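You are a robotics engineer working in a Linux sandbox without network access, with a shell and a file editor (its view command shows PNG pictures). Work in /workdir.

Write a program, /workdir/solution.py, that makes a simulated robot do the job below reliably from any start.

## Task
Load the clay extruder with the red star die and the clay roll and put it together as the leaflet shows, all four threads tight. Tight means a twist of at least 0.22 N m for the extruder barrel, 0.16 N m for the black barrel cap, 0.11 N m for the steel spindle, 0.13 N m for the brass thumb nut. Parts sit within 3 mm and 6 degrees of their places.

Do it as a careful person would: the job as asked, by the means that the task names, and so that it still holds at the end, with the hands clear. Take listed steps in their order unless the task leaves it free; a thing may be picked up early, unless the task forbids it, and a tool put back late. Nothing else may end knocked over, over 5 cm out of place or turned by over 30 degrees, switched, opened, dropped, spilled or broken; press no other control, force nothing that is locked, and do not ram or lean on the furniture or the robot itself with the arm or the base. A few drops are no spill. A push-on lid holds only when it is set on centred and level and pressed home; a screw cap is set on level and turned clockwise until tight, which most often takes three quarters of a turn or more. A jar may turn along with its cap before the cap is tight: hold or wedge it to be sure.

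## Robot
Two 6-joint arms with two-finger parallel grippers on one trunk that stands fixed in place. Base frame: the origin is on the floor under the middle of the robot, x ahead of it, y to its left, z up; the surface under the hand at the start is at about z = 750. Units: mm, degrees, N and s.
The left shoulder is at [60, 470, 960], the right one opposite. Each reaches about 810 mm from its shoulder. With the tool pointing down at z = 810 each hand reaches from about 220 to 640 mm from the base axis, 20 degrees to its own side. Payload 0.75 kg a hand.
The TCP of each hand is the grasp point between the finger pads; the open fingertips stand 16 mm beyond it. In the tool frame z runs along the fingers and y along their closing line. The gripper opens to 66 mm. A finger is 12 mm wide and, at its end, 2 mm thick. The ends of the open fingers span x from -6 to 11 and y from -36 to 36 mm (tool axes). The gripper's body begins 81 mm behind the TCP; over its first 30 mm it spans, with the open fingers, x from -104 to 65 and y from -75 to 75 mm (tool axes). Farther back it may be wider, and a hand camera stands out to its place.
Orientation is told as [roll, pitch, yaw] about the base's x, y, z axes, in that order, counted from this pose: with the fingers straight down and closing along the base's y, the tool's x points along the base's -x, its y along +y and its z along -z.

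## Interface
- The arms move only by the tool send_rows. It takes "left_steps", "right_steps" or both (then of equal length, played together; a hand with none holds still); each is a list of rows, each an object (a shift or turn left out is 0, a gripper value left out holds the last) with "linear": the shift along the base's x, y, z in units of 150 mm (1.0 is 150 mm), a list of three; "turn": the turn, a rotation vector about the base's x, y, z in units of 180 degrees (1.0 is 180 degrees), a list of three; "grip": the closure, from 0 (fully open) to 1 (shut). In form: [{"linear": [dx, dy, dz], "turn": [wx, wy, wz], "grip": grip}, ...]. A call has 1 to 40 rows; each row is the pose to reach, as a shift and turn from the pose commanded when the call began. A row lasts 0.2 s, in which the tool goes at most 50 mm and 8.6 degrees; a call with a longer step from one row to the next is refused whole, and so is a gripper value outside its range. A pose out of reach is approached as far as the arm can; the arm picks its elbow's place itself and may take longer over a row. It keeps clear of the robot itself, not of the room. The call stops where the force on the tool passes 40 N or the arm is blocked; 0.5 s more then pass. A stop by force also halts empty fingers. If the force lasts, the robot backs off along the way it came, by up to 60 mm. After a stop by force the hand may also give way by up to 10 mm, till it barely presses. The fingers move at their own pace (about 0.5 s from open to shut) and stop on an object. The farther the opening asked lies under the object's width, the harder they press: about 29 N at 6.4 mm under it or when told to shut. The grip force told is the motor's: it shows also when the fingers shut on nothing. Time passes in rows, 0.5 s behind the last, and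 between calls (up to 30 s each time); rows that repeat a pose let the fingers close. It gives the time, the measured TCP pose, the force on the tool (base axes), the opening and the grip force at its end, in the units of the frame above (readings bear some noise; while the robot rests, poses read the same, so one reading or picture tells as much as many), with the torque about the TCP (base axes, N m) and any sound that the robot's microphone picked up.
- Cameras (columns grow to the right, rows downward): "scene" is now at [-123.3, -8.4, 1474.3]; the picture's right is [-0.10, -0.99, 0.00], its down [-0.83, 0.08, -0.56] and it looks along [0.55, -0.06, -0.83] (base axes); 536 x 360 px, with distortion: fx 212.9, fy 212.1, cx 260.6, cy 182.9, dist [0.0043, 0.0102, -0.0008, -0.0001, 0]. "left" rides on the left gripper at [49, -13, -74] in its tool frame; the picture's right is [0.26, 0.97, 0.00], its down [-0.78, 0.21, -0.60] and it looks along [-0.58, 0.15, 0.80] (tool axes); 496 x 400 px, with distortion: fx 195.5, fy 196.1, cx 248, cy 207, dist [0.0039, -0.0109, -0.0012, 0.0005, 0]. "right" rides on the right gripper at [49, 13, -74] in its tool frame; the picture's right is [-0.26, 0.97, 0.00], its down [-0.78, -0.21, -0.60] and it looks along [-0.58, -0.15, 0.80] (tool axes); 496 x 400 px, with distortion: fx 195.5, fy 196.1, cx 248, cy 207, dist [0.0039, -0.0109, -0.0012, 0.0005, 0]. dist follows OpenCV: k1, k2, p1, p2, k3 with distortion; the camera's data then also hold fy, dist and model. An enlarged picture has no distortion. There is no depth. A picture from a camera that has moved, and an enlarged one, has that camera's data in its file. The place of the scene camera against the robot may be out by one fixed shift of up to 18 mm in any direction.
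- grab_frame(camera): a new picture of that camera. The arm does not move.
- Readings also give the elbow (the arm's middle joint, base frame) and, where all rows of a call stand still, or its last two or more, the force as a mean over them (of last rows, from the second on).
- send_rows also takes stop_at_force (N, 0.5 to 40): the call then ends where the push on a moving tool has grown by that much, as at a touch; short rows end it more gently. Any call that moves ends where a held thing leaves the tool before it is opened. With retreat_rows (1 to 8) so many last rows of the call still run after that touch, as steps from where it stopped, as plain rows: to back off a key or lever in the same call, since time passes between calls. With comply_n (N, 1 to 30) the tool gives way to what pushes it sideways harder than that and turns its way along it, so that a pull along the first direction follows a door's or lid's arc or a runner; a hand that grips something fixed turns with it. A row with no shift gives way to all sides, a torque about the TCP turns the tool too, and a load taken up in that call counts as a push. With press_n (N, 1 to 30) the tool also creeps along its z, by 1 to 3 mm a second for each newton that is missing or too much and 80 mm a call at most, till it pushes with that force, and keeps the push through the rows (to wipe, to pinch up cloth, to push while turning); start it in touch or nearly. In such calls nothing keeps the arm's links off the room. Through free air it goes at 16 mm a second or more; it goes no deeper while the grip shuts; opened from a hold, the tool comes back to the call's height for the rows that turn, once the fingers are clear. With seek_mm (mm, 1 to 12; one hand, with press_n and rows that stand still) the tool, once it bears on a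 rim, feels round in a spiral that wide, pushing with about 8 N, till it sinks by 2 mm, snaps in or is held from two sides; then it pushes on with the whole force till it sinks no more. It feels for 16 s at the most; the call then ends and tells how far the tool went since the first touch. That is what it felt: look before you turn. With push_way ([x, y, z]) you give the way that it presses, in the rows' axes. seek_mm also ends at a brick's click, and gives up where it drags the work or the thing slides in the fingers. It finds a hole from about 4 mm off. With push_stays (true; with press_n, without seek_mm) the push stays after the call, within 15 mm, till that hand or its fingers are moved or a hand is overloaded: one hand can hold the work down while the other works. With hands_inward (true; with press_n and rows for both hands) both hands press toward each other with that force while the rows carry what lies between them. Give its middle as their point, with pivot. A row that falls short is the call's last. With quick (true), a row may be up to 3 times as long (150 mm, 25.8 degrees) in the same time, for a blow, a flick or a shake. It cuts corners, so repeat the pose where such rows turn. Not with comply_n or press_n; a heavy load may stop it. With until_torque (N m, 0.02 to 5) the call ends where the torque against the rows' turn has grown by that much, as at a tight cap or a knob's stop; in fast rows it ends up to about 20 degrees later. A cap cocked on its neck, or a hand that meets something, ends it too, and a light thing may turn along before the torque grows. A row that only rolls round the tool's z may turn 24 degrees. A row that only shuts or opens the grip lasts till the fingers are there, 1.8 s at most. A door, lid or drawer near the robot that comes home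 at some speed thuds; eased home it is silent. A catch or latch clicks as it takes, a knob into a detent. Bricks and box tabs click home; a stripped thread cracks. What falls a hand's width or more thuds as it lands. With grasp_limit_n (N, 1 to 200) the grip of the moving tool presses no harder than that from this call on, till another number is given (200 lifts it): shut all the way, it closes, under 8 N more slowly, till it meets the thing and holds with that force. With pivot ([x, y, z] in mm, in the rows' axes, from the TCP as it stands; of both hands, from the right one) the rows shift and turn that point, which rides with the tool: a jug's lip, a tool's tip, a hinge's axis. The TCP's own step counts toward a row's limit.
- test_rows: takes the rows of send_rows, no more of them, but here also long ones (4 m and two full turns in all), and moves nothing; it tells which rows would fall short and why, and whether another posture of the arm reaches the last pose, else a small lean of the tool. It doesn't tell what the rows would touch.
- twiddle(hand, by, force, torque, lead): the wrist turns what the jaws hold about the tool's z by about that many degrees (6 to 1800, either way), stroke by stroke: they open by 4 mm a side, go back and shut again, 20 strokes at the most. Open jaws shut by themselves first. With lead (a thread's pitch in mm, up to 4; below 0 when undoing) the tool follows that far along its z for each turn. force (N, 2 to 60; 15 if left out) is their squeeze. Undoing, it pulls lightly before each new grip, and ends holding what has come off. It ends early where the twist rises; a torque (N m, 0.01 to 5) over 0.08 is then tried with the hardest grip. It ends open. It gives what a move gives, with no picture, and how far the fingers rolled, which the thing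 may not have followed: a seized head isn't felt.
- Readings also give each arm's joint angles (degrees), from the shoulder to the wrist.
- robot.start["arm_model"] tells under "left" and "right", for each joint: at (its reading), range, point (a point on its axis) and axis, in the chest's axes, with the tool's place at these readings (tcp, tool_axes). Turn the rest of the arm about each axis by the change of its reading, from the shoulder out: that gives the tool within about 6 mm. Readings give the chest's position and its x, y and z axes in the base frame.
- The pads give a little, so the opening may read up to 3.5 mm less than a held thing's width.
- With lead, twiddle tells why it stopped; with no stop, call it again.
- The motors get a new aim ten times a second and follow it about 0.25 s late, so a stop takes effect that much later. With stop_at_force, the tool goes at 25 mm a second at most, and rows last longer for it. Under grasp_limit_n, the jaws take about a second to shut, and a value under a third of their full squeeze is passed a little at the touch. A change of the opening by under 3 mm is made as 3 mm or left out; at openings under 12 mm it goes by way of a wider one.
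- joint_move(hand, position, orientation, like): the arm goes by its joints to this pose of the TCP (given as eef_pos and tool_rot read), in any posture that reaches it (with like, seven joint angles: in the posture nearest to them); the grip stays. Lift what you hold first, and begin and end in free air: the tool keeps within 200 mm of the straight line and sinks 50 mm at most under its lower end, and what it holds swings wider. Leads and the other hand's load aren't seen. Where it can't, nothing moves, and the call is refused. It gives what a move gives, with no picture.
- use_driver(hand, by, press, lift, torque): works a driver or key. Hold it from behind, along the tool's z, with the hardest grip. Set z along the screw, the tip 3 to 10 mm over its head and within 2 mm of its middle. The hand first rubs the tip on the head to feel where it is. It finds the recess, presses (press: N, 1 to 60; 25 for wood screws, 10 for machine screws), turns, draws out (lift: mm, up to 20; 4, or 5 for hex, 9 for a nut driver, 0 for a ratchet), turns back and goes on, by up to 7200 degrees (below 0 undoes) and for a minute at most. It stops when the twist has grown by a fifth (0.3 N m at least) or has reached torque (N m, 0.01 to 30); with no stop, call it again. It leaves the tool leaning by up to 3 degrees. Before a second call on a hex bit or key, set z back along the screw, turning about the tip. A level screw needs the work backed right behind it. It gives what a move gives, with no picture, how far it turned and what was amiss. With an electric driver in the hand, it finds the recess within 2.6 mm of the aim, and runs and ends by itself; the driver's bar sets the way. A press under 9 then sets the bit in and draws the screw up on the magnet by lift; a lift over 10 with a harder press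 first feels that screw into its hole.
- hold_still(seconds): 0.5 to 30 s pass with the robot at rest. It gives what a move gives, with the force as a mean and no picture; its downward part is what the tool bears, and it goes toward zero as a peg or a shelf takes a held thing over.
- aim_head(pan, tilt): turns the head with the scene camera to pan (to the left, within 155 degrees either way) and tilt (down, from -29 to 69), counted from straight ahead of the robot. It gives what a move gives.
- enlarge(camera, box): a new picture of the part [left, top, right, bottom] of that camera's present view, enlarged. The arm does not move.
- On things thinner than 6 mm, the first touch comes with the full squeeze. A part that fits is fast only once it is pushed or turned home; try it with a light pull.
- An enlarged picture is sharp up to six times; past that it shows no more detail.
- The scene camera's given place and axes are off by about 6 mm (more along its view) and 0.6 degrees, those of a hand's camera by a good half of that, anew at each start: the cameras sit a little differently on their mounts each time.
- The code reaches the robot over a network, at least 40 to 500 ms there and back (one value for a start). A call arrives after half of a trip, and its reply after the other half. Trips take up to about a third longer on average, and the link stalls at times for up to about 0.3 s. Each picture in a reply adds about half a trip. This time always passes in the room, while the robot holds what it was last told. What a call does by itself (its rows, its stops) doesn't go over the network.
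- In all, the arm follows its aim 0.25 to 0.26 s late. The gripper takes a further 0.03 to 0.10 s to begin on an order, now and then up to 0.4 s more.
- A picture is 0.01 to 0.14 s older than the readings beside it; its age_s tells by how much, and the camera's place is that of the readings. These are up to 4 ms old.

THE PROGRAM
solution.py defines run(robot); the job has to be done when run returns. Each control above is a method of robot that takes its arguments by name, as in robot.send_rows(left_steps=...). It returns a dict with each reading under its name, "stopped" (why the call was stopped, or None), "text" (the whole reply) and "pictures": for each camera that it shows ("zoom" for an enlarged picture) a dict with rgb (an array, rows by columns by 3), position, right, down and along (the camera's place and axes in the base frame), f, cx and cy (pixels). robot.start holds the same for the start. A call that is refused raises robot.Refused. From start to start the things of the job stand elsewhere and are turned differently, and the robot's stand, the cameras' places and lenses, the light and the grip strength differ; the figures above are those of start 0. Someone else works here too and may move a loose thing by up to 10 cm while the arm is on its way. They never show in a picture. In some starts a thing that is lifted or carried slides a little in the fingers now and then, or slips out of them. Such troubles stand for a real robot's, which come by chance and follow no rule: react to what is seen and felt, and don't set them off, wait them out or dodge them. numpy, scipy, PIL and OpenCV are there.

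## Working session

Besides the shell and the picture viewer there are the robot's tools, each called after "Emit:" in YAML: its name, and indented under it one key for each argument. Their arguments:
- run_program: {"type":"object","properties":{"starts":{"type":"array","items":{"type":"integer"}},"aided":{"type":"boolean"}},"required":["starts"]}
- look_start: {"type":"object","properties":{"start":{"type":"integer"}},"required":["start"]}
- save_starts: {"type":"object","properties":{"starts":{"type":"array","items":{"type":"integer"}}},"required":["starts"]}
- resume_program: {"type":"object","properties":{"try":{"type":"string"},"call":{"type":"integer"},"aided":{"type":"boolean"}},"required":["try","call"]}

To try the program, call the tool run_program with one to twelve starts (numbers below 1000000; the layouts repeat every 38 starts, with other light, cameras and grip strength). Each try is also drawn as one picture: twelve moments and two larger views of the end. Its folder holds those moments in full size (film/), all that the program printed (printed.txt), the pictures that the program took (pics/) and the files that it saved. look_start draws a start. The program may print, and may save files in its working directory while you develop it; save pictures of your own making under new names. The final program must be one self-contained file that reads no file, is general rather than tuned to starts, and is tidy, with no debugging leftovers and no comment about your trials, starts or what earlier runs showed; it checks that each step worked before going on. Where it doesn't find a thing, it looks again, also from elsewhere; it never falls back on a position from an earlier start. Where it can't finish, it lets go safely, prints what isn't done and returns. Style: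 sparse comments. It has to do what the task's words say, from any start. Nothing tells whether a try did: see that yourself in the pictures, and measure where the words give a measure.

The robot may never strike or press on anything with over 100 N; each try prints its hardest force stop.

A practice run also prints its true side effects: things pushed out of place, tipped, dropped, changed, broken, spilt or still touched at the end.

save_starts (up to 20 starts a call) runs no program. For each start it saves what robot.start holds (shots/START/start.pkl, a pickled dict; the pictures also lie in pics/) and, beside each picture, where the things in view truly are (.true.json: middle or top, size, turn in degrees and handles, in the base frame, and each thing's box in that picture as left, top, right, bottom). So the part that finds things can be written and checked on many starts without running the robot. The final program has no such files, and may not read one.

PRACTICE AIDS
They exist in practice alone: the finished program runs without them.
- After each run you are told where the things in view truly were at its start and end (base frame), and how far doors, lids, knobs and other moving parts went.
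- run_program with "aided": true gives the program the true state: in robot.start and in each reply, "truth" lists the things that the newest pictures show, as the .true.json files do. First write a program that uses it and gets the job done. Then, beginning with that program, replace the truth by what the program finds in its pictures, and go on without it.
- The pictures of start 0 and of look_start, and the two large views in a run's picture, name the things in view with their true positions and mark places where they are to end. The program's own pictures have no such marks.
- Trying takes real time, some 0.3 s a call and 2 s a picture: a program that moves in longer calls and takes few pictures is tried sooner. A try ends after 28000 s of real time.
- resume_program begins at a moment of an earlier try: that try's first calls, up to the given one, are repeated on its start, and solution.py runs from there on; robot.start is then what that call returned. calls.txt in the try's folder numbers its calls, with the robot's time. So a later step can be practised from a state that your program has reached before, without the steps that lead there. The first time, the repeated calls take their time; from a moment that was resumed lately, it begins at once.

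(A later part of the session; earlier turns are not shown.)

View /workdir/runs/068_start415/film.png

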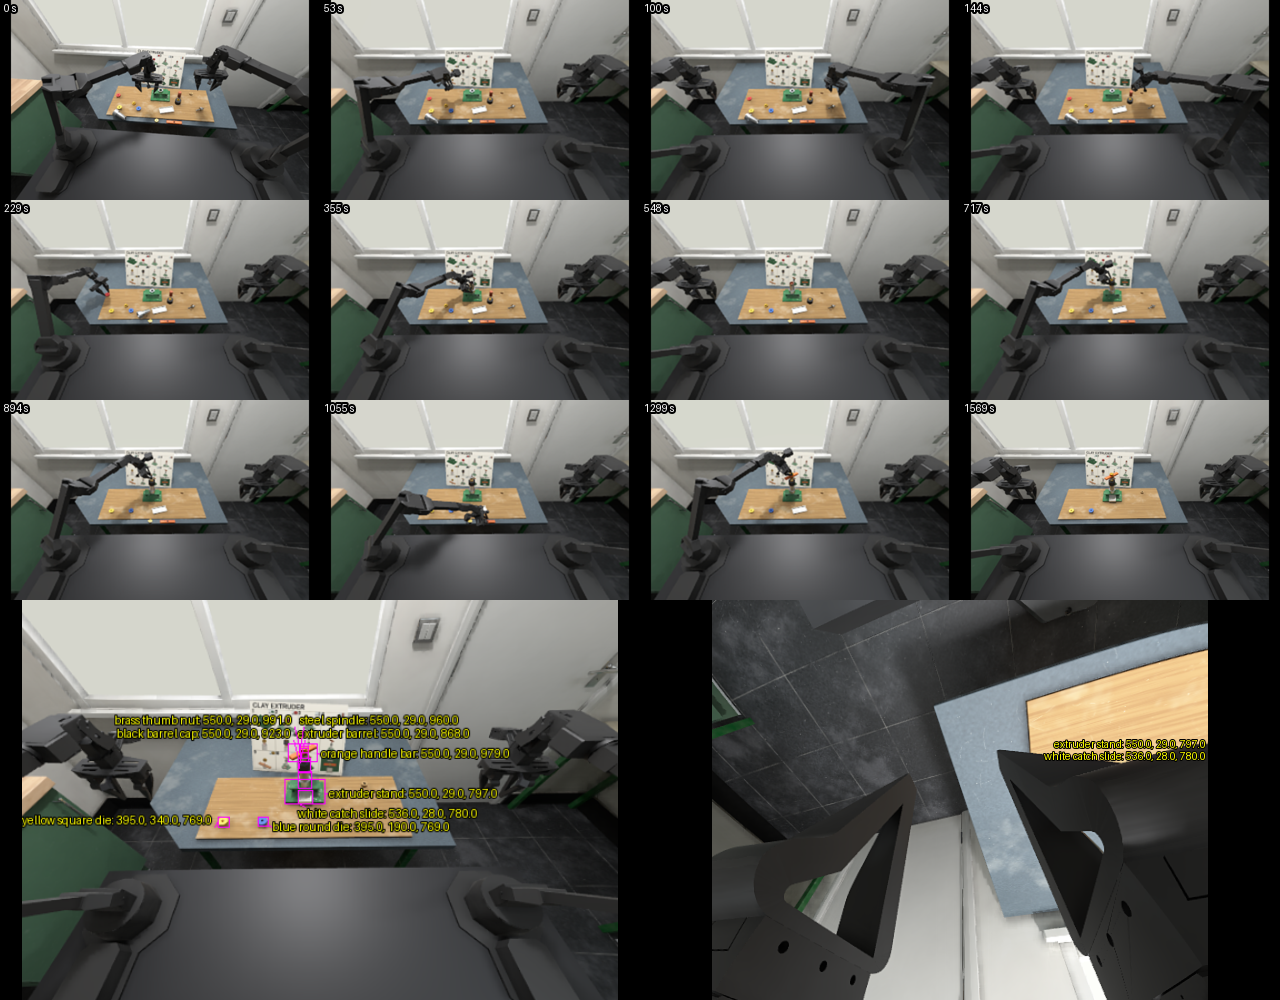

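Emit:
run_program:
  starts: [380,381,382,383,384,385,386,387,388,389,390,391]
  aided: false

```text
start 380: the program ran to its end; ended at 1267 s after 833 calls; force stops 0; side effects: none; picture: runs/069_start380/film.png
truly, at the start (base frame, mm): extruder stand middle [500.0, 30.0, 797.0], turned -90.0 degrees; red star die middle [268.0, 109.0, 760.0], turned 124.0 degrees; red clay roll middle [421.0, 201.0, 788.0], turned 33.0 degrees; brass piston middle [267.0, 322.0, 767.0], turned -178.0 degrees; orange handle bar middle [378.0, -221.0, 766.0], turned 76.0 degrees; white catch slide middle [351.0, -46.0, 768.0], turned -105.0 degrees; extruder barrel middle [486.0, 363.0, 783.0], turned -162.0 degrees; black barrel cap middle [472.0, -307.0, 780.0], turned -117.0 degrees; steel spindle middle [299.0, -248.0, 775.0], turned 30.0 degrees; brass thumb nut middle [478.0, -207.0, 766.0], turned -12.0 degrees; blue round die middle [345.0, 190.0, 769.0], turned -90.0 degrees; extruder ware board middle [440.0, 30.0, 763.0], turned -90.0 degrees; yellow square die middle [345.0, 340.0, 769.0], turned -90.0 degrees; extruder leaflet middle [718.0, -8.0, 883.0], turned -89.0 degrees
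truly, at the end (base frame, mm): extruder stand middle [500.0, 31.0, 797.0], turned -91.0 degrees; red clay roll middle [499.0, 31.0, 872.0], turned 58.0 degrees; orange handle bar middle [500.0, 31.0, 979.0], turned 89.0 degrees; white catch slide middle [485.0, 32.0, 780.0], turned 90.0 degrees; extruder barrel middle [500.0, 31.0, 868.0], turned 141.0 degrees; black barrel cap middle [500.0, 31.0, 923.0], turned 160.0 degrees; steel spindle middle [500.0, 31.0, 960.0], turned -91.0 degrees; brass thumb nut middle [500.0, 31.0, 991.0], turned 88.0 degrees; yellow square die middle [345.0, 340.0, 769.0], turned -90.0 degrees; blue round die middle [345.0, 190.0, 769.0], turned -90.0 degrees
Setback: the left arm: stopped in row 8 (left hand): the held thing left the tool; the commanded pose is now the measured one.
The extruder is loaded and put together.

start 381: the program ran to its end; ended at 1408 s after 967 calls; force stops 0; side effects: none; picture: runs/069_start381/film.png
truly, at the start (base frame, mm): extruder stand middle [550.0, -20.0, 797.0], turned -90.0 degrees; red star die middle [319.0, 232.0, 760.0], turned 125.0 degrees; red clay roll middle [408.0, 84.0, 788.0], turned -77.0 degrees; brass piston middle [580.0, 257.0, 772.0], turned 107.0 degrees; orange handle bar middle [521.0, -329.0, 766.0], turned -85.0 degrees; white catch slide middle [576.0, 136.0, 768.0], turned 50.0 degrees; extruder barrel middle [470.0, 309.0, 783.0], turned -14.0 degrees; black barrel cap middle [499.0, -164.0, 780.0], turned 7.0 degrees; steel spindle middle [604.0, -314.0, 775.0], turned 105.0 degrees; brass thumb nut middle [336.0, -131.0, 766.0], turned 54.0 degrees; blue round die middle [395.0, 140.0, 769.0], turned -90.0 degrees; yellow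 square die middle [395.0, 290.0, 769.0], turned -90.0 degrees; extruder ware board middle [490.0, -20.0, 763.0], turned -90.0 degrees
truly, at the end (base frame, mm): extruder stand middle [552.0, -17.0, 797.0], turned -91.0 degrees; red clay roll middle [552.0, -17.0, 872.0], turned -52.0 degrees; brass piston middle [552.0, -17.0, 912.0], turned 148.0 degrees; orange handle bar middle [552.0, -17.0, 979.0], turned -180.0 degrees; white catch slide middle [639.0, 166.0, 768.0], turned -6.0 degrees; extruder barrel middle [552.0, -17.0, 868.0], turned 0.0 degrees; black barrel cap middle [552.0, -17.0, 923.0], turned -136.0 degrees; brass thumb nut middle [552.0, -17.0, 991.0], turned 176.0 degrees; yellow square die middle [396.0, 291.0, 769.0], turned -90.0 degrees; blue round die middle [396.0, 141.0, 769.0], turned -90.0 degrees
Setback: the left arm: stopped (left hand): the held thing left the tool; the commanded pose is now the measured one.
Setback: the barrel cap is not where it was.
Setback: neither hand can take the catch slide.
Setback: neither hand can take the catch slide.
Setback: neither hand can take the catch slide.
Setback: neither hand can take the catch slide.
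Setback: neither hand can take the catch slide.
Setback: neither hand can take the catch slide.
Setback: neither hand can take the catch slide.
Setback: neither hand can take the catch slide.
Setback: neither hand can take the catch slide.
Stopped, because neither hand can take the catch slide. Not done: catch slide.

start 382: the program ran to its end; ended at 1433 s after 756 calls; force stops 0; side effects: none; picture: runs/069_start382/film.png
truly, at the start (base frame, mm): extruder stand middle [500.0, -70.0, 797.0], turned -90.0 degrees; red star die middle [494.0, 162.0, 769.0], turned 93.0 degrees; red clay roll middle [562.0, 145.0, 788.0], turned 16.0 degrees; brass piston middle [417.0, 236.0, 772.0], turned 147.0 degrees; orange handle bar middle [411.0, -317.0, 766.0], turned -142.0 degrees; white catch slide middle [345.0, -70.0, 768.0], turned 0.0 degrees; extruder barrel middle [484.0, 59.0, 783.0], turned -123.0 degrees; black barrel cap middle [508.0, -387.0, 780.0], turned 10.0 degrees; steel spindle middle [289.0, -181.0, 775.0], turned 139.0 degrees; brass thumb nut middle [270.0, -10.0, 762.0], turned 107.0 degrees; blue round die middle [345.0, 90.0, 769.0], turned -90.0 degrees; yellow square die middle [345.0, 240.0, 769.0], turned -90.0 degrees; extruder ware board middle [440.0, -70.0, 763.0], turned -90.0 degrees; extruder leaflet middle [736.0, -43.0, 883.0], turned -92.0 degrees
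truly, at the end (base frame, mm): extruder stand middle [500.0, -69.0, 797.0], turned -91.0 degrees; red star die middle [499.0, -69.0, 835.0], turned 159.0 degrees; red clay roll middle [500.0, -70.0, 872.0], turned -60.0 degrees; brass piston middle [500.0, -69.0, 912.0], turned -10.0 degrees; orange handle bar middle [500.0, -69.0, 979.0], turned 32.0 degrees; white catch slide middle [485.0, -68.0, 780.0], turned -91.0 degrees; extruder barrel middle [500.0, -69.0, 868.0], turned 105.0 degrees; black barrel cap middle [500.0, -69.0, 923.0], turned 30.0 degrees; steel spindle middle [500.0, -69.0, 960.0], turned -151.0 degrees; brass thumb nut middle [500.0, -69.0, 991.0], turned -41.0 degrees; yellow square die middle [345.0, 240.0, 769.0], turned -90.0 degrees
Setback: the piston is not where it was.
The extruder is loaded and put together.

start 383: the program ran to its end; ended at 1233 s after 810 calls; force stops 0; side effects: none; picture: runs/069_start383/film.png
truly, at the start (base frame, mm): extruder stand middle [500.0, 130.0, 797.0], turned -90.0 degrees; red star die middle [559.0, 427.0, 769.0], turned -148.0 degrees; red clay roll middle [554.0, 364.0, 788.0], turned -116.0 degrees; brass piston middle [356.0, 366.0, 772.0], turned -43.0 degrees; orange handle bar middle [491.0, -115.0, 766.0], turned -93.0 degrees; white catch slide middle [361.0, 194.0, 768.0], turned 153.0 degrees; extruder barrel middle [537.0, 256.0, 783.0], turned -128.0 degrees; black barrel cap middle [284.0, 39.0, 780.0], turned -122.0 degrees; steel spindle middle [424.0, -178.0, 775.0], turned 121.0 degrees; brass thumb nut middle [461.0, 5.0, 766.0], turned 81.0 degrees; blue round die middle [345.0, 290.0, 769.0], turned -90.0 degrees; yellow square die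 middle [345.0, 440.0, 769.0], turned -90.0 degrees; extruder ware board middle [440.0, 130.0, 763.0], turned -90.0 degrees
truly, at the end (base frame, mm): extruder stand middle [500.0, 131.0, 797.0], turned -90.0 degrees; red star die middle [500.0, 131.0, 835.0], turned 176.0 degrees; red clay roll middle [500.0, 130.0, 872.0], turned -141.0 degrees; orange handle bar middle [500.0, 131.0, 979.0], turned -29.0 degrees; white catch slide middle [486.0, 130.0, 780.0], turned 90.0 degrees; extruder barrel middle [500.0, 131.0, 868.0], turned 126.0 degrees; black barrel cap middle [500.0, 131.0, 923.0], turned -109.0 degrees; steel spindle middle [500.0, 131.0, 960.0], turned -120.0 degrees; brass thumb nut middle [500.0, 131.0, 991.0], turned 81.0 degrees; yellow square die middle [345.0, 440.0, 769.0], turned -90.0 degrees; blue round die middle [345.0, 290.0, 769.0], turned -90.0 degrees
Setback: the left arm: stopped in row 6 (left hand): the held thing left the tool; the commanded pose is now the measured one.
The extruder is loaded and put together.

start 384: the program ran to its end; ended at 1448 s after 950 calls; force stops 0; side effects: none; picture: runs/069_start384/film.png
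truly, at the start (base frame, mm): extruder stand middle [500.0, 30.0, 797.0], turned -90.0 degrees; red star die middle [522.0, 343.0, 769.0], turned -101.0 degrees; red clay roll middle [541.0, 254.0, 788.0], turned 113.0 degrees; brass piston middle [269.0, 239.0, 767.0], turned -92.0 degrees; orange handle bar middle [511.0, -202.0, 766.0], turned -155.0 degrees; white catch slide middle [310.0, 50.0, 768.0], turned 141.0 degrees; extruder barrel middle [449.0, 281.0, 783.0], turned -31.0 degrees; black barrel cap middle [496.0, -323.0, 780.0], turned 31.0 degrees; steel spindle middle [484.0, -83.0, 775.0], turned -37.0 degrees; brass thumb nut middle [389.0, -60.0, 766.0], turned -93.0 degrees; blue round die middle [345.0, 190.0, 769.0], turned -90.0 degrees; yellow square die middle [345.0, 340.0, 769.0], turned -90.0 degrees; extruder ware board middle [440.0, 30.0, 763.0], turned -90.0 degrees
truly, at the end (base frame, mm): extruder stand middle [508.0, 29.0, 797.0], turned -93.0 degrees; red star die middle [508.0, 30.0, 835.0], turned -133.0 degrees; red clay roll middle [509.0, 30.0, 872.0], turned 163.0 degrees; orange handle bar middle [508.0, 29.0, 979.0], turned -28.0 degrees; white catch slide middle [494.0, 31.0, 780.0], turned -93.0 degrees; extruder barrel middle [508.0, 29.0, 868.0], turned 141.0 degrees; black barrel cap middle [508.0, 29.0, 923.0], turned -45.0 degrees; steel spindle middle [508.0, 29.0, 960.0], turned -122.0 degrees; brass thumb nut middle [508.0, 29.0, 991.0], turned -83.0 degrees; yellow square die middle [347.0, 339.0, 769.0], turned -90.0 degrees; blue round die middle [347.0, 189.0, 769.0], turned -90.0 degrees
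Setback: that is the thumb nut, not the piston.
Setback: the catch slide is not seated.
The extruder is loaded and put together.

start 385: the program ran to its end; ended at 1379 s after 831 calls; force stops 0; side effects: none; picture: runs/069_start385/film.png
truly, at the start (base frame, mm): extruder stand middle [550.0, 30.0, 797.0], turned -90.0 degrees; red star die middle [571.0, 341.0, 769.0], turned 173.0 degrees; red clay roll middle [569.0, 245.0, 788.0], turned 35.0 degrees; brass piston middle [312.0, 298.0, 762.0], turned -83.0 degrees; orange handle bar middle [445.0, -92.0, 766.0], turned 11.0 degrees; white catch slide middle [341.0, -156.0, 768.0], turned 176.0 degrees; extruder barrel middle [511.0, 173.0, 783.0], turned 40.0 degrees; black barrel cap middle [571.0, -160.0, 780.0], turned -22.0 degrees; steel spindle middle [510.0, -296.0, 775.0], turned -49.0 degrees; brass thumb nut middle [438.0, -194.0, 766.0], turned 144.0 degrees; blue round die middle [395.0, 190.0, 769.0], turned -90.0 degrees; extruder ware board middle [490.0, 30.0, 763.0], turned -90.0 degrees; yellow square die middle [395.0, 340.0, 769.0], turned -90.0 degrees
truly, at the end (base frame, mm): extruder stand middle [551.0, 29.0, 797.0], turned -91.0 degrees; red star die middle [551.0, 30.0, 835.0], turned -62.0 degrees; red clay roll middle [552.0, 29.0, 872.0], turned 99.0 degrees; orange handle bar middle [551.0, 29.0, 979.0], turned 91.0 degrees; white catch slide middle [537.0, 28.0, 780.0], turned -91.0 degrees; extruder barrel middle [551.0, 29.0, 868.0], turned 143.0 degrees; black barrel cap middle [551.0, 29.0, 923.0], turned -46.0 degrees; steel spindle middle [551.0, 29.0, 960.0], turned -90.0 degrees; brass thumb nut middle [551.0, 29.0, 991.0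], turned 151.0 degrees; yellow square die middle [396.0, 340.0, 769.0], turned -90.0 degrees; blue round die middle [396.0, 190.0, 769.0], turned -90.0 degrees
Setback: the red star die is not where it was.
The extruder is loaded and put together.

start 386: the program ran to its end; ended at 1327 s after 859 calls; force stops 0; side effects: none; picture: runs/069_start386/film.png
truly, at the start (base frame, mm): extruder stand middle [500.0, 30.0, 797.0], turned -90.0 degrees; red star die middle [555.0, 256.0, 769.0], turned 133.0 degrees; red clay roll middle [527.0, 339.0, 788.0], turned 54.0 degrees; brass piston middle [425.0, 150.0, 772.0], turned 0.0 degrees; orange handle bar middle [365.0, -136.0, 766.0], turned 69.0 degrees; white catch slide middle [323.0, 93.0, 768.0], turned 59.0 degrees; extruder barrel middle [506.0, 156.0, 783.0], turned 6.0 degrees; black barrel cap middle [564.0, -93.0, 780.0], turned -175.0 degrees; steel spindle middle [298.0, -268.0, 775.0], turned -19.0 degrees; brass thumb nut middle [598.0, -231.0, 766.0], turned -148.0 degrees; extruder ware board middle [440.0, 30.0, 763.0], turned -90.0 degrees; blue round die middle [345.0, 190.0, 769.0], turned -90.0 degrees; yellow square die middle [345.0, 340.0, 769.0], turned -90.0 degrees; extruder leaflet middle [711.0, 33.0, 883.0], turned -91.0 degrees
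truly, at the end (base frame, mm): extruder stand middle [502.0, 30.0, 797.0], turned -91.0 degrees; red star die middle [502.0, 29.0, 835.0], turned 114.0 degrees; red clay roll middle [502.0, 29.0, 872.0], turned 130.0 degrees; brass piston middle [502.0, 30.0, 912.0], turned 147.0 degrees; orange handle bar middle [501.0, 30.0, 979.0], turned 57.0 degrees; white catch slide middle [487.0, 28.0, 780.0], turned -91.0 degrees; extruder barrel middle [502.0, 30.0, 868.0], turned 95.0 degrees; black barrel cap middle [502.0, 30.0, 923.0], turned 146.0 degrees; steel spindle middle [502.0, 30.0, 960.0], turned -121.0 degrees; brass thumb nut middle [502.0, 30.0, 991.0], turned 177.0 degrees; yellow square die middle [346.0, 340.0, 769.0], turned -90.0 degrees; blue round die middle [346.0, 190.0, 769.0], turned -90.0 degrees
Setback: the catch slide is not seated.
The extruder is loaded and put together.

start 387: the program ran to its end; ended at 1477 s after 916 calls; force stops 0; side effects: none; picture: runs/069_start387/film.png
truly, at the start (base frame, mm): extruder stand middle [477.0, -38.0, 797.0], turned 77.0 degrees; red star die middle [397.0, 293.0, 769.0], turned -37.0 degrees; red clay roll middle [557.0, 252.0, 788.0], turned -156.0 degrees; brass piston middle [315.0, 140.0, 772.0], turned 31.0 degrees; orange handle bar middle [303.0, -240.0, 766.0], turned -104.0 degrees; white catch slide middle [467.0, 196.0, 768.0], turned 94.0 degrees; extruder barrel middle [408.0, 379.0, 783.0], turned 118.0 degrees; black barrel cap middle [553.0, -291.0, 780.0], turned 174.0 degrees; steel spindle middle [537.0, -173.0, 775.0], turned 115.0 degrees; brass thumb nut middle [387.0, -189.0, 766.0], turned -34.0 degrees; blue round die middle [335.0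, 196.0, 769.0], turned -89.0 degrees; yellow square die middle [333.0, 346.0, 769.0], turned -89.0 degrees; extruder ware board middle [432.0, 37.0, 763.0], turned -89.0 degrees; extruder leaflet middle [731.0, 47.0, 883.0], turned -96.0 degrees
truly, at the end (base frame, mm): extruder stand middle [476.0, -37.0, 797.0], turned 76.0 degrees; red clay roll middle [475.0, -37.0, 872.0], turned -106.0 degrees; orange handle bar middle [476.0, -37.0, 979.0], turned 61.0 degrees; white catch slide middle [490.0, -39.0, 780.0], turned -104.0 degrees; extruder barrel middle [476.0, -37.0, 868.0], turned 74.0 degrees; black barrel cap middle [476.0, -37.0, 923.0], turned -159.0 degrees; steel spindle middle [476.0, -37.0, 960.0], turned -123.0 degrees; brass thumb nut middle [476.0, -37.0, 991.0], turned -169.0 degrees; yellow square die middle [333.0, 346.0, 769.0], turned -89.0 degrees; blue round die middle [335.0, 196.0, 769.0], turned -89.0 degrees
Setback: the spindle is not where it was.
Setback: the spindle cannot be put in place as it is held.
Setback: the right arm: stopped in row 7 (right hand): the held thing left the tool; the commanded pose is now the measured one.
The extruder is loaded and put together.

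start 388: the program ran to its end; ended at 1535 s after 988 calls; force stops 0; side effects: none; picture: runs/069_start388/film.png
truly, at the start (base frame, mm): extruder stand middle [550.0, 80.0, 797.0], turned -90.0 degrees; red star die middle [482.0, 272.0, 769.0], turned 27.0 degrees; red clay roll middle [473.0, 375.0, 788.0], turned -66.0 degrees; brass piston middle [553.0, 249.0, 772.0], turned -123.0 degrees; orange handle bar middle [475.0, -254.0, 766.0], turned -146.0 degrees; white catch slide middle [456.0, -133.0, 768.0], turned -78.0 degrees; extruder barrel middle [552.0, 417.0, 783.0], turned 71.0 degrees; black barrel cap middle [317.0, -186.0, 777.0], turned 119.0 degrees; steel spindle middle [556.0, -48.0, 775.0], turned 46.0 degrees; brass thumb nut middle [320.0, -94.0, 762.0], turned -53.0 degrees; blue round die middle [395.0, 240.0, 769.0], turned -90.0 degrees; yellow square die middle [395.0, 390.0, 769.0], turned -90.0 degrees; extruder ware board middle [490.0, 80.0, 763.0], turned -90.0 degrees
truly, at the end (base frame, mm): extruder stand middle [551.0, 81.0, 797.0], turned -89.0 degrees; red star die middle [550.0, 81.0, 835.0], turned 22.0 degrees; red clay roll middle [552.0, 80.0, 872.0], turned 41.0 degrees; brass piston middle [551.0, 81.0, 912.0], turned -53.0 degrees; orange handle bar middle [551.0, 81.0, 979.0], turned -40.0 degrees; white catch slide middle [536.0, 79.0, 780.0], turned 91.0 degrees; extruder barrel middle [551.0, 81.0, 868.0], turned 111.0 degrees; black barrel cap middle [551.0, 81.0, 923.0], turned 103.0 degrees; steel spindle middle [551.0, 81.0, 960.0], turned -125.0 degrees; brass thumb nut middle [551.0, 81.0, 991.0], turned 61.0 degrees; yellow square die middle [396.0, 390.0, 769.0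], turned -90.0 degrees; blue round die middle [396.0, 240.0, 769.0], turned -90.0 degrees
Setback: the spindle does not go in.
Setback: the fingers missed the handle bar.
The extruder is loaded and put together.

start 389: the program ran to its end; ended at 1623 s after 826 calls; force stops 0; side effects: none; picture: runs/069_start389/film.png
truly, at the start (base frame, mm): extruder stand middle [550.0, 80.0, 797.0], turned -90.0 degrees; red star die middle [463.0, 338.0, 769.0], turned 107.0 degrees; red clay roll middle [588.0, -58.0, 788.0], turned -47.0 degrees; brass piston middle [360.0, 329.0, 772.0], turned -102.0 degrees; orange handle bar middle [614.0, -276.0, 766.0], turned 54.0 degrees; white catch slide middle [376.0, 4.0, 768.0], turned 115.0 degrees; extruder barrel middle [479.0, 422.0, 783.0], turned -34.0 degrees; black barrel cap middle [338.0, -198.0, 780.0], turned -152.0 degrees; steel spindle middle [526.0, -151.0, 775.0], turned -37.0 degrees; brass thumb nut middle [468.0, -208.0, 766.0], turned 7.0 degrees; blue round die middle [395.0, 240.0, 769.0], turned -90.0 degrees; extruder ware board middle [490.0, 80.0, 763.0], turned -90.0 degrees; yellow square die middle [395.0, 390.0, 769.0], turned -90.0 degrees
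truly, at the end (base frame, mm): extruder stand middle [550.0, 80.0, 797.0], turned -91.0 degrees; red star die middle [551.0, 79.0, 835.0], turned 85.0 degrees; orange handle bar middle [550.0, 80.0, 979.0], turned -10.0 degrees; white catch slide middle [536.0, 79.0, 780.0], turned 89.0 degrees; extruder barrel middle [550.0, 80.0, 868.0], turned 101.0 degrees; black barrel cap middle [550.0, 80.0, 923.0], turned -92.0 degrees; steel spindle middle [550.0, 80.0, 960.0], turned -102.0 degrees; brass thumb nut middle [550.0, 80.0, 991.0], turned 79.0 degrees; yellow square die middle [395.0, 390.0, 769.0], turned -90.0 degrees; blue round die middle [395.0, 240.0, 769.0], turned -90.0 degrees
The extruder is loaded and put together.

start 390: the program ran to its end; ended at 1183 s after 771 calls; force stops 0; side effects: none; picture: runs/069_start390/film.png
truly, at the start (base frame, mm): extruder stand middle [500.0, -70.0, 797.0], turned -90.0 degrees; red star die middle [379.0, 36.0, 769.0], turned 168.0 degrees; red clay roll middle [428.0, 249.0, 788.0], turned -68.0 degrees; brass piston middle [267.0, 82.0, 767.0], turned -166.0 degrees; orange handle bar middle [302.0, -341.0, 766.0], turned 43.0 degrees; white catch slide middle [367.0, -60.0, 768.0], turned 160.0 degrees; extruder barrel middle [534.0, 201.0, 783.0], turned 169.0 degrees; black barrel cap middle [447.0, -388.0, 780.0], turned 62.0 degrees; steel spindle middle [497.0, -199.0, 775.0], turned -101.0 degrees; brass thumb nut middle [369.0, -171.0, 766.0], turned -88.0 degrees; blue round die middle [345.0, 90.0, 769.0], turned -90.0 degrees; yellow square die middle [345.0, 240.0, 769.0], turned -90.0 degrees; extruder ware board middle [440.0, -70.0, 763.0], turned -90.0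 degrees; extruder leaflet middle [720.0, -69.0, 883.0], turned -92.0 degrees
truly, at the end (base frame, mm): extruder stand middle [498.0, -70.0, 797.0], turned -90.0 degrees; red star die middle [498.0, -70.0, 835.0], turned 149.0 degrees; red clay roll middle [498.0, -70.0, 872.0], turned -130.0 degrees; brass piston middle [498.0, -70.0, 912.0], turned 66.0 degrees; orange handle bar middle [498.0, -70.0, 979.0], turned -178.0 degrees; white catch slide middle [484.0, -69.0, 780.0], turned 90.0 degrees; extruder barrel middle [498.0, -70.0, 868.0], turned 156.0 degrees; black barrel cap middle [498.0, -70.0, 923.0], turned 86.0 degrees; brass thumb nut middle [498.0, -70.0, 991.0], turned 140.0 degrees; yellow square die middle [345.0, 240.0, 769.0], turned -90.0 degrees
The extruder is loaded and put together.

start 391: the program ran to its end; ended at 1313 s after 848 calls; force stops 0; side effects: none; picture: runs/069_start391/film.png
truly, at the start (base frame, mm): extruder stand middle [442.0, -337.0, 797.0], turned -169.0 degrees; red star die middle [458.0, 114.0, 769.0], turned 125.0 degrees; red clay roll middle [274.0, -90.0, 788.0], turned 94.0 degrees; brass piston middle [405.0, 185.0, 772.0], turned -35.0 degrees; orange handle bar middle [312.0, -177.0, 766.0], turned -77.0 degrees; white catch slide middle [344.0, 45.0, 768.0], turned -152.0 degrees; extruder barrel middle [545.0, 257.0, 783.0], turned 90.0 degrees; black barrel cap middle [485.0, -217.0, 780.0], turned -106.0 degrees; steel spindle middle [375.0, -151.0, 775.0], turned 139.0 degrees; brass thumb nut middle [376.0, -222.0, 766.0], turned -6.0 degrees; blue round die middle [331.0, 138.0, 769.0], turned -89.0 degrees; extruder ware board middle [428.0, -21.0, 763.0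], turned -89.0 degrees; yellow square die middle [330.0, 288.0, 769.0], turned -89.0 degrees; extruder leaflet middle [727.0, 17.0, 883.0], turned -95.0 degrees
truly, at the end (base frame, mm): extruder stand middle [441.0, -337.0, 797.0], turned -169.0 degrees; red star die middle [441.0, -336.0, 835.0], turned -49.0 degrees; red clay roll middle [440.0, -337.0, 872.0], turned 58.0 degrees; brass piston middle [441.0, -336.0, 912.0], turned -83.0 degrees; orange handle bar middle [441.0, -337.0, 979.0], turned -143.0 degrees; white catch slide middle [438.0, -322.0, 780.0], turned 11.0 degrees; extruder barrel middle [441.0, -337.0, 868.0], turned -151.0 degrees; black barrel cap middle [441.0, -337.0, 923.0], turned -122.0 degrees; steel spindle middle [441.0, -337.0, 960.0], turned -145.0 degrees; brass thumb nut middle [441.0, -337.0, 991.0], turned -46.0 degrees; yellow square die middle [330.0, 288.0, 769.0], turned -89.0 degrees; blue round die middle [331.0, 138.0, 769.0], turned -89.0 degrees
Setback: the right arm: stopped in row 6 (right hand): the held thing left the tool; the commanded pose is now the measured one.
The extruder is loaded and put together.
```

```bash
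cd /workdir; md5sum solution.py dev/final_v16.py; wc -l solution.py; ls runs/069_start381; cat runs/069_start381/printed.txt; ls runs/069_start381/pics | wc -l
```

```text
65377383a8d65fb375e7adcc692e795f  solution.py
65377383a8d65fb375e7adcc692e795f  dev/final_v16.py
2430 solution.py
calls.txt
film
film.png
pics
printed.txt
solution.py
Setback: the left arm: stopped (left hand): the held thing left the tool; the commanded pose is now the measured one.
Setback: the barrel cap is not where it was.
Setback: neither hand can take the catch slide.
Setback: neither hand can take the catch slide.
Setback: neither hand can take the catch slide.
Setback: neither hand can take the catch slide.
Setback: neither hand can take the catch slide.
Setback: neither hand can take the catch slide.
Setback: neither hand can take the catch slide.
Setback: neither hand can take the catch slide.
Setback: neither hand can take the catch slide.
Stopped, because neither hand can take the catch slide. Not done: catch slide.
816
```

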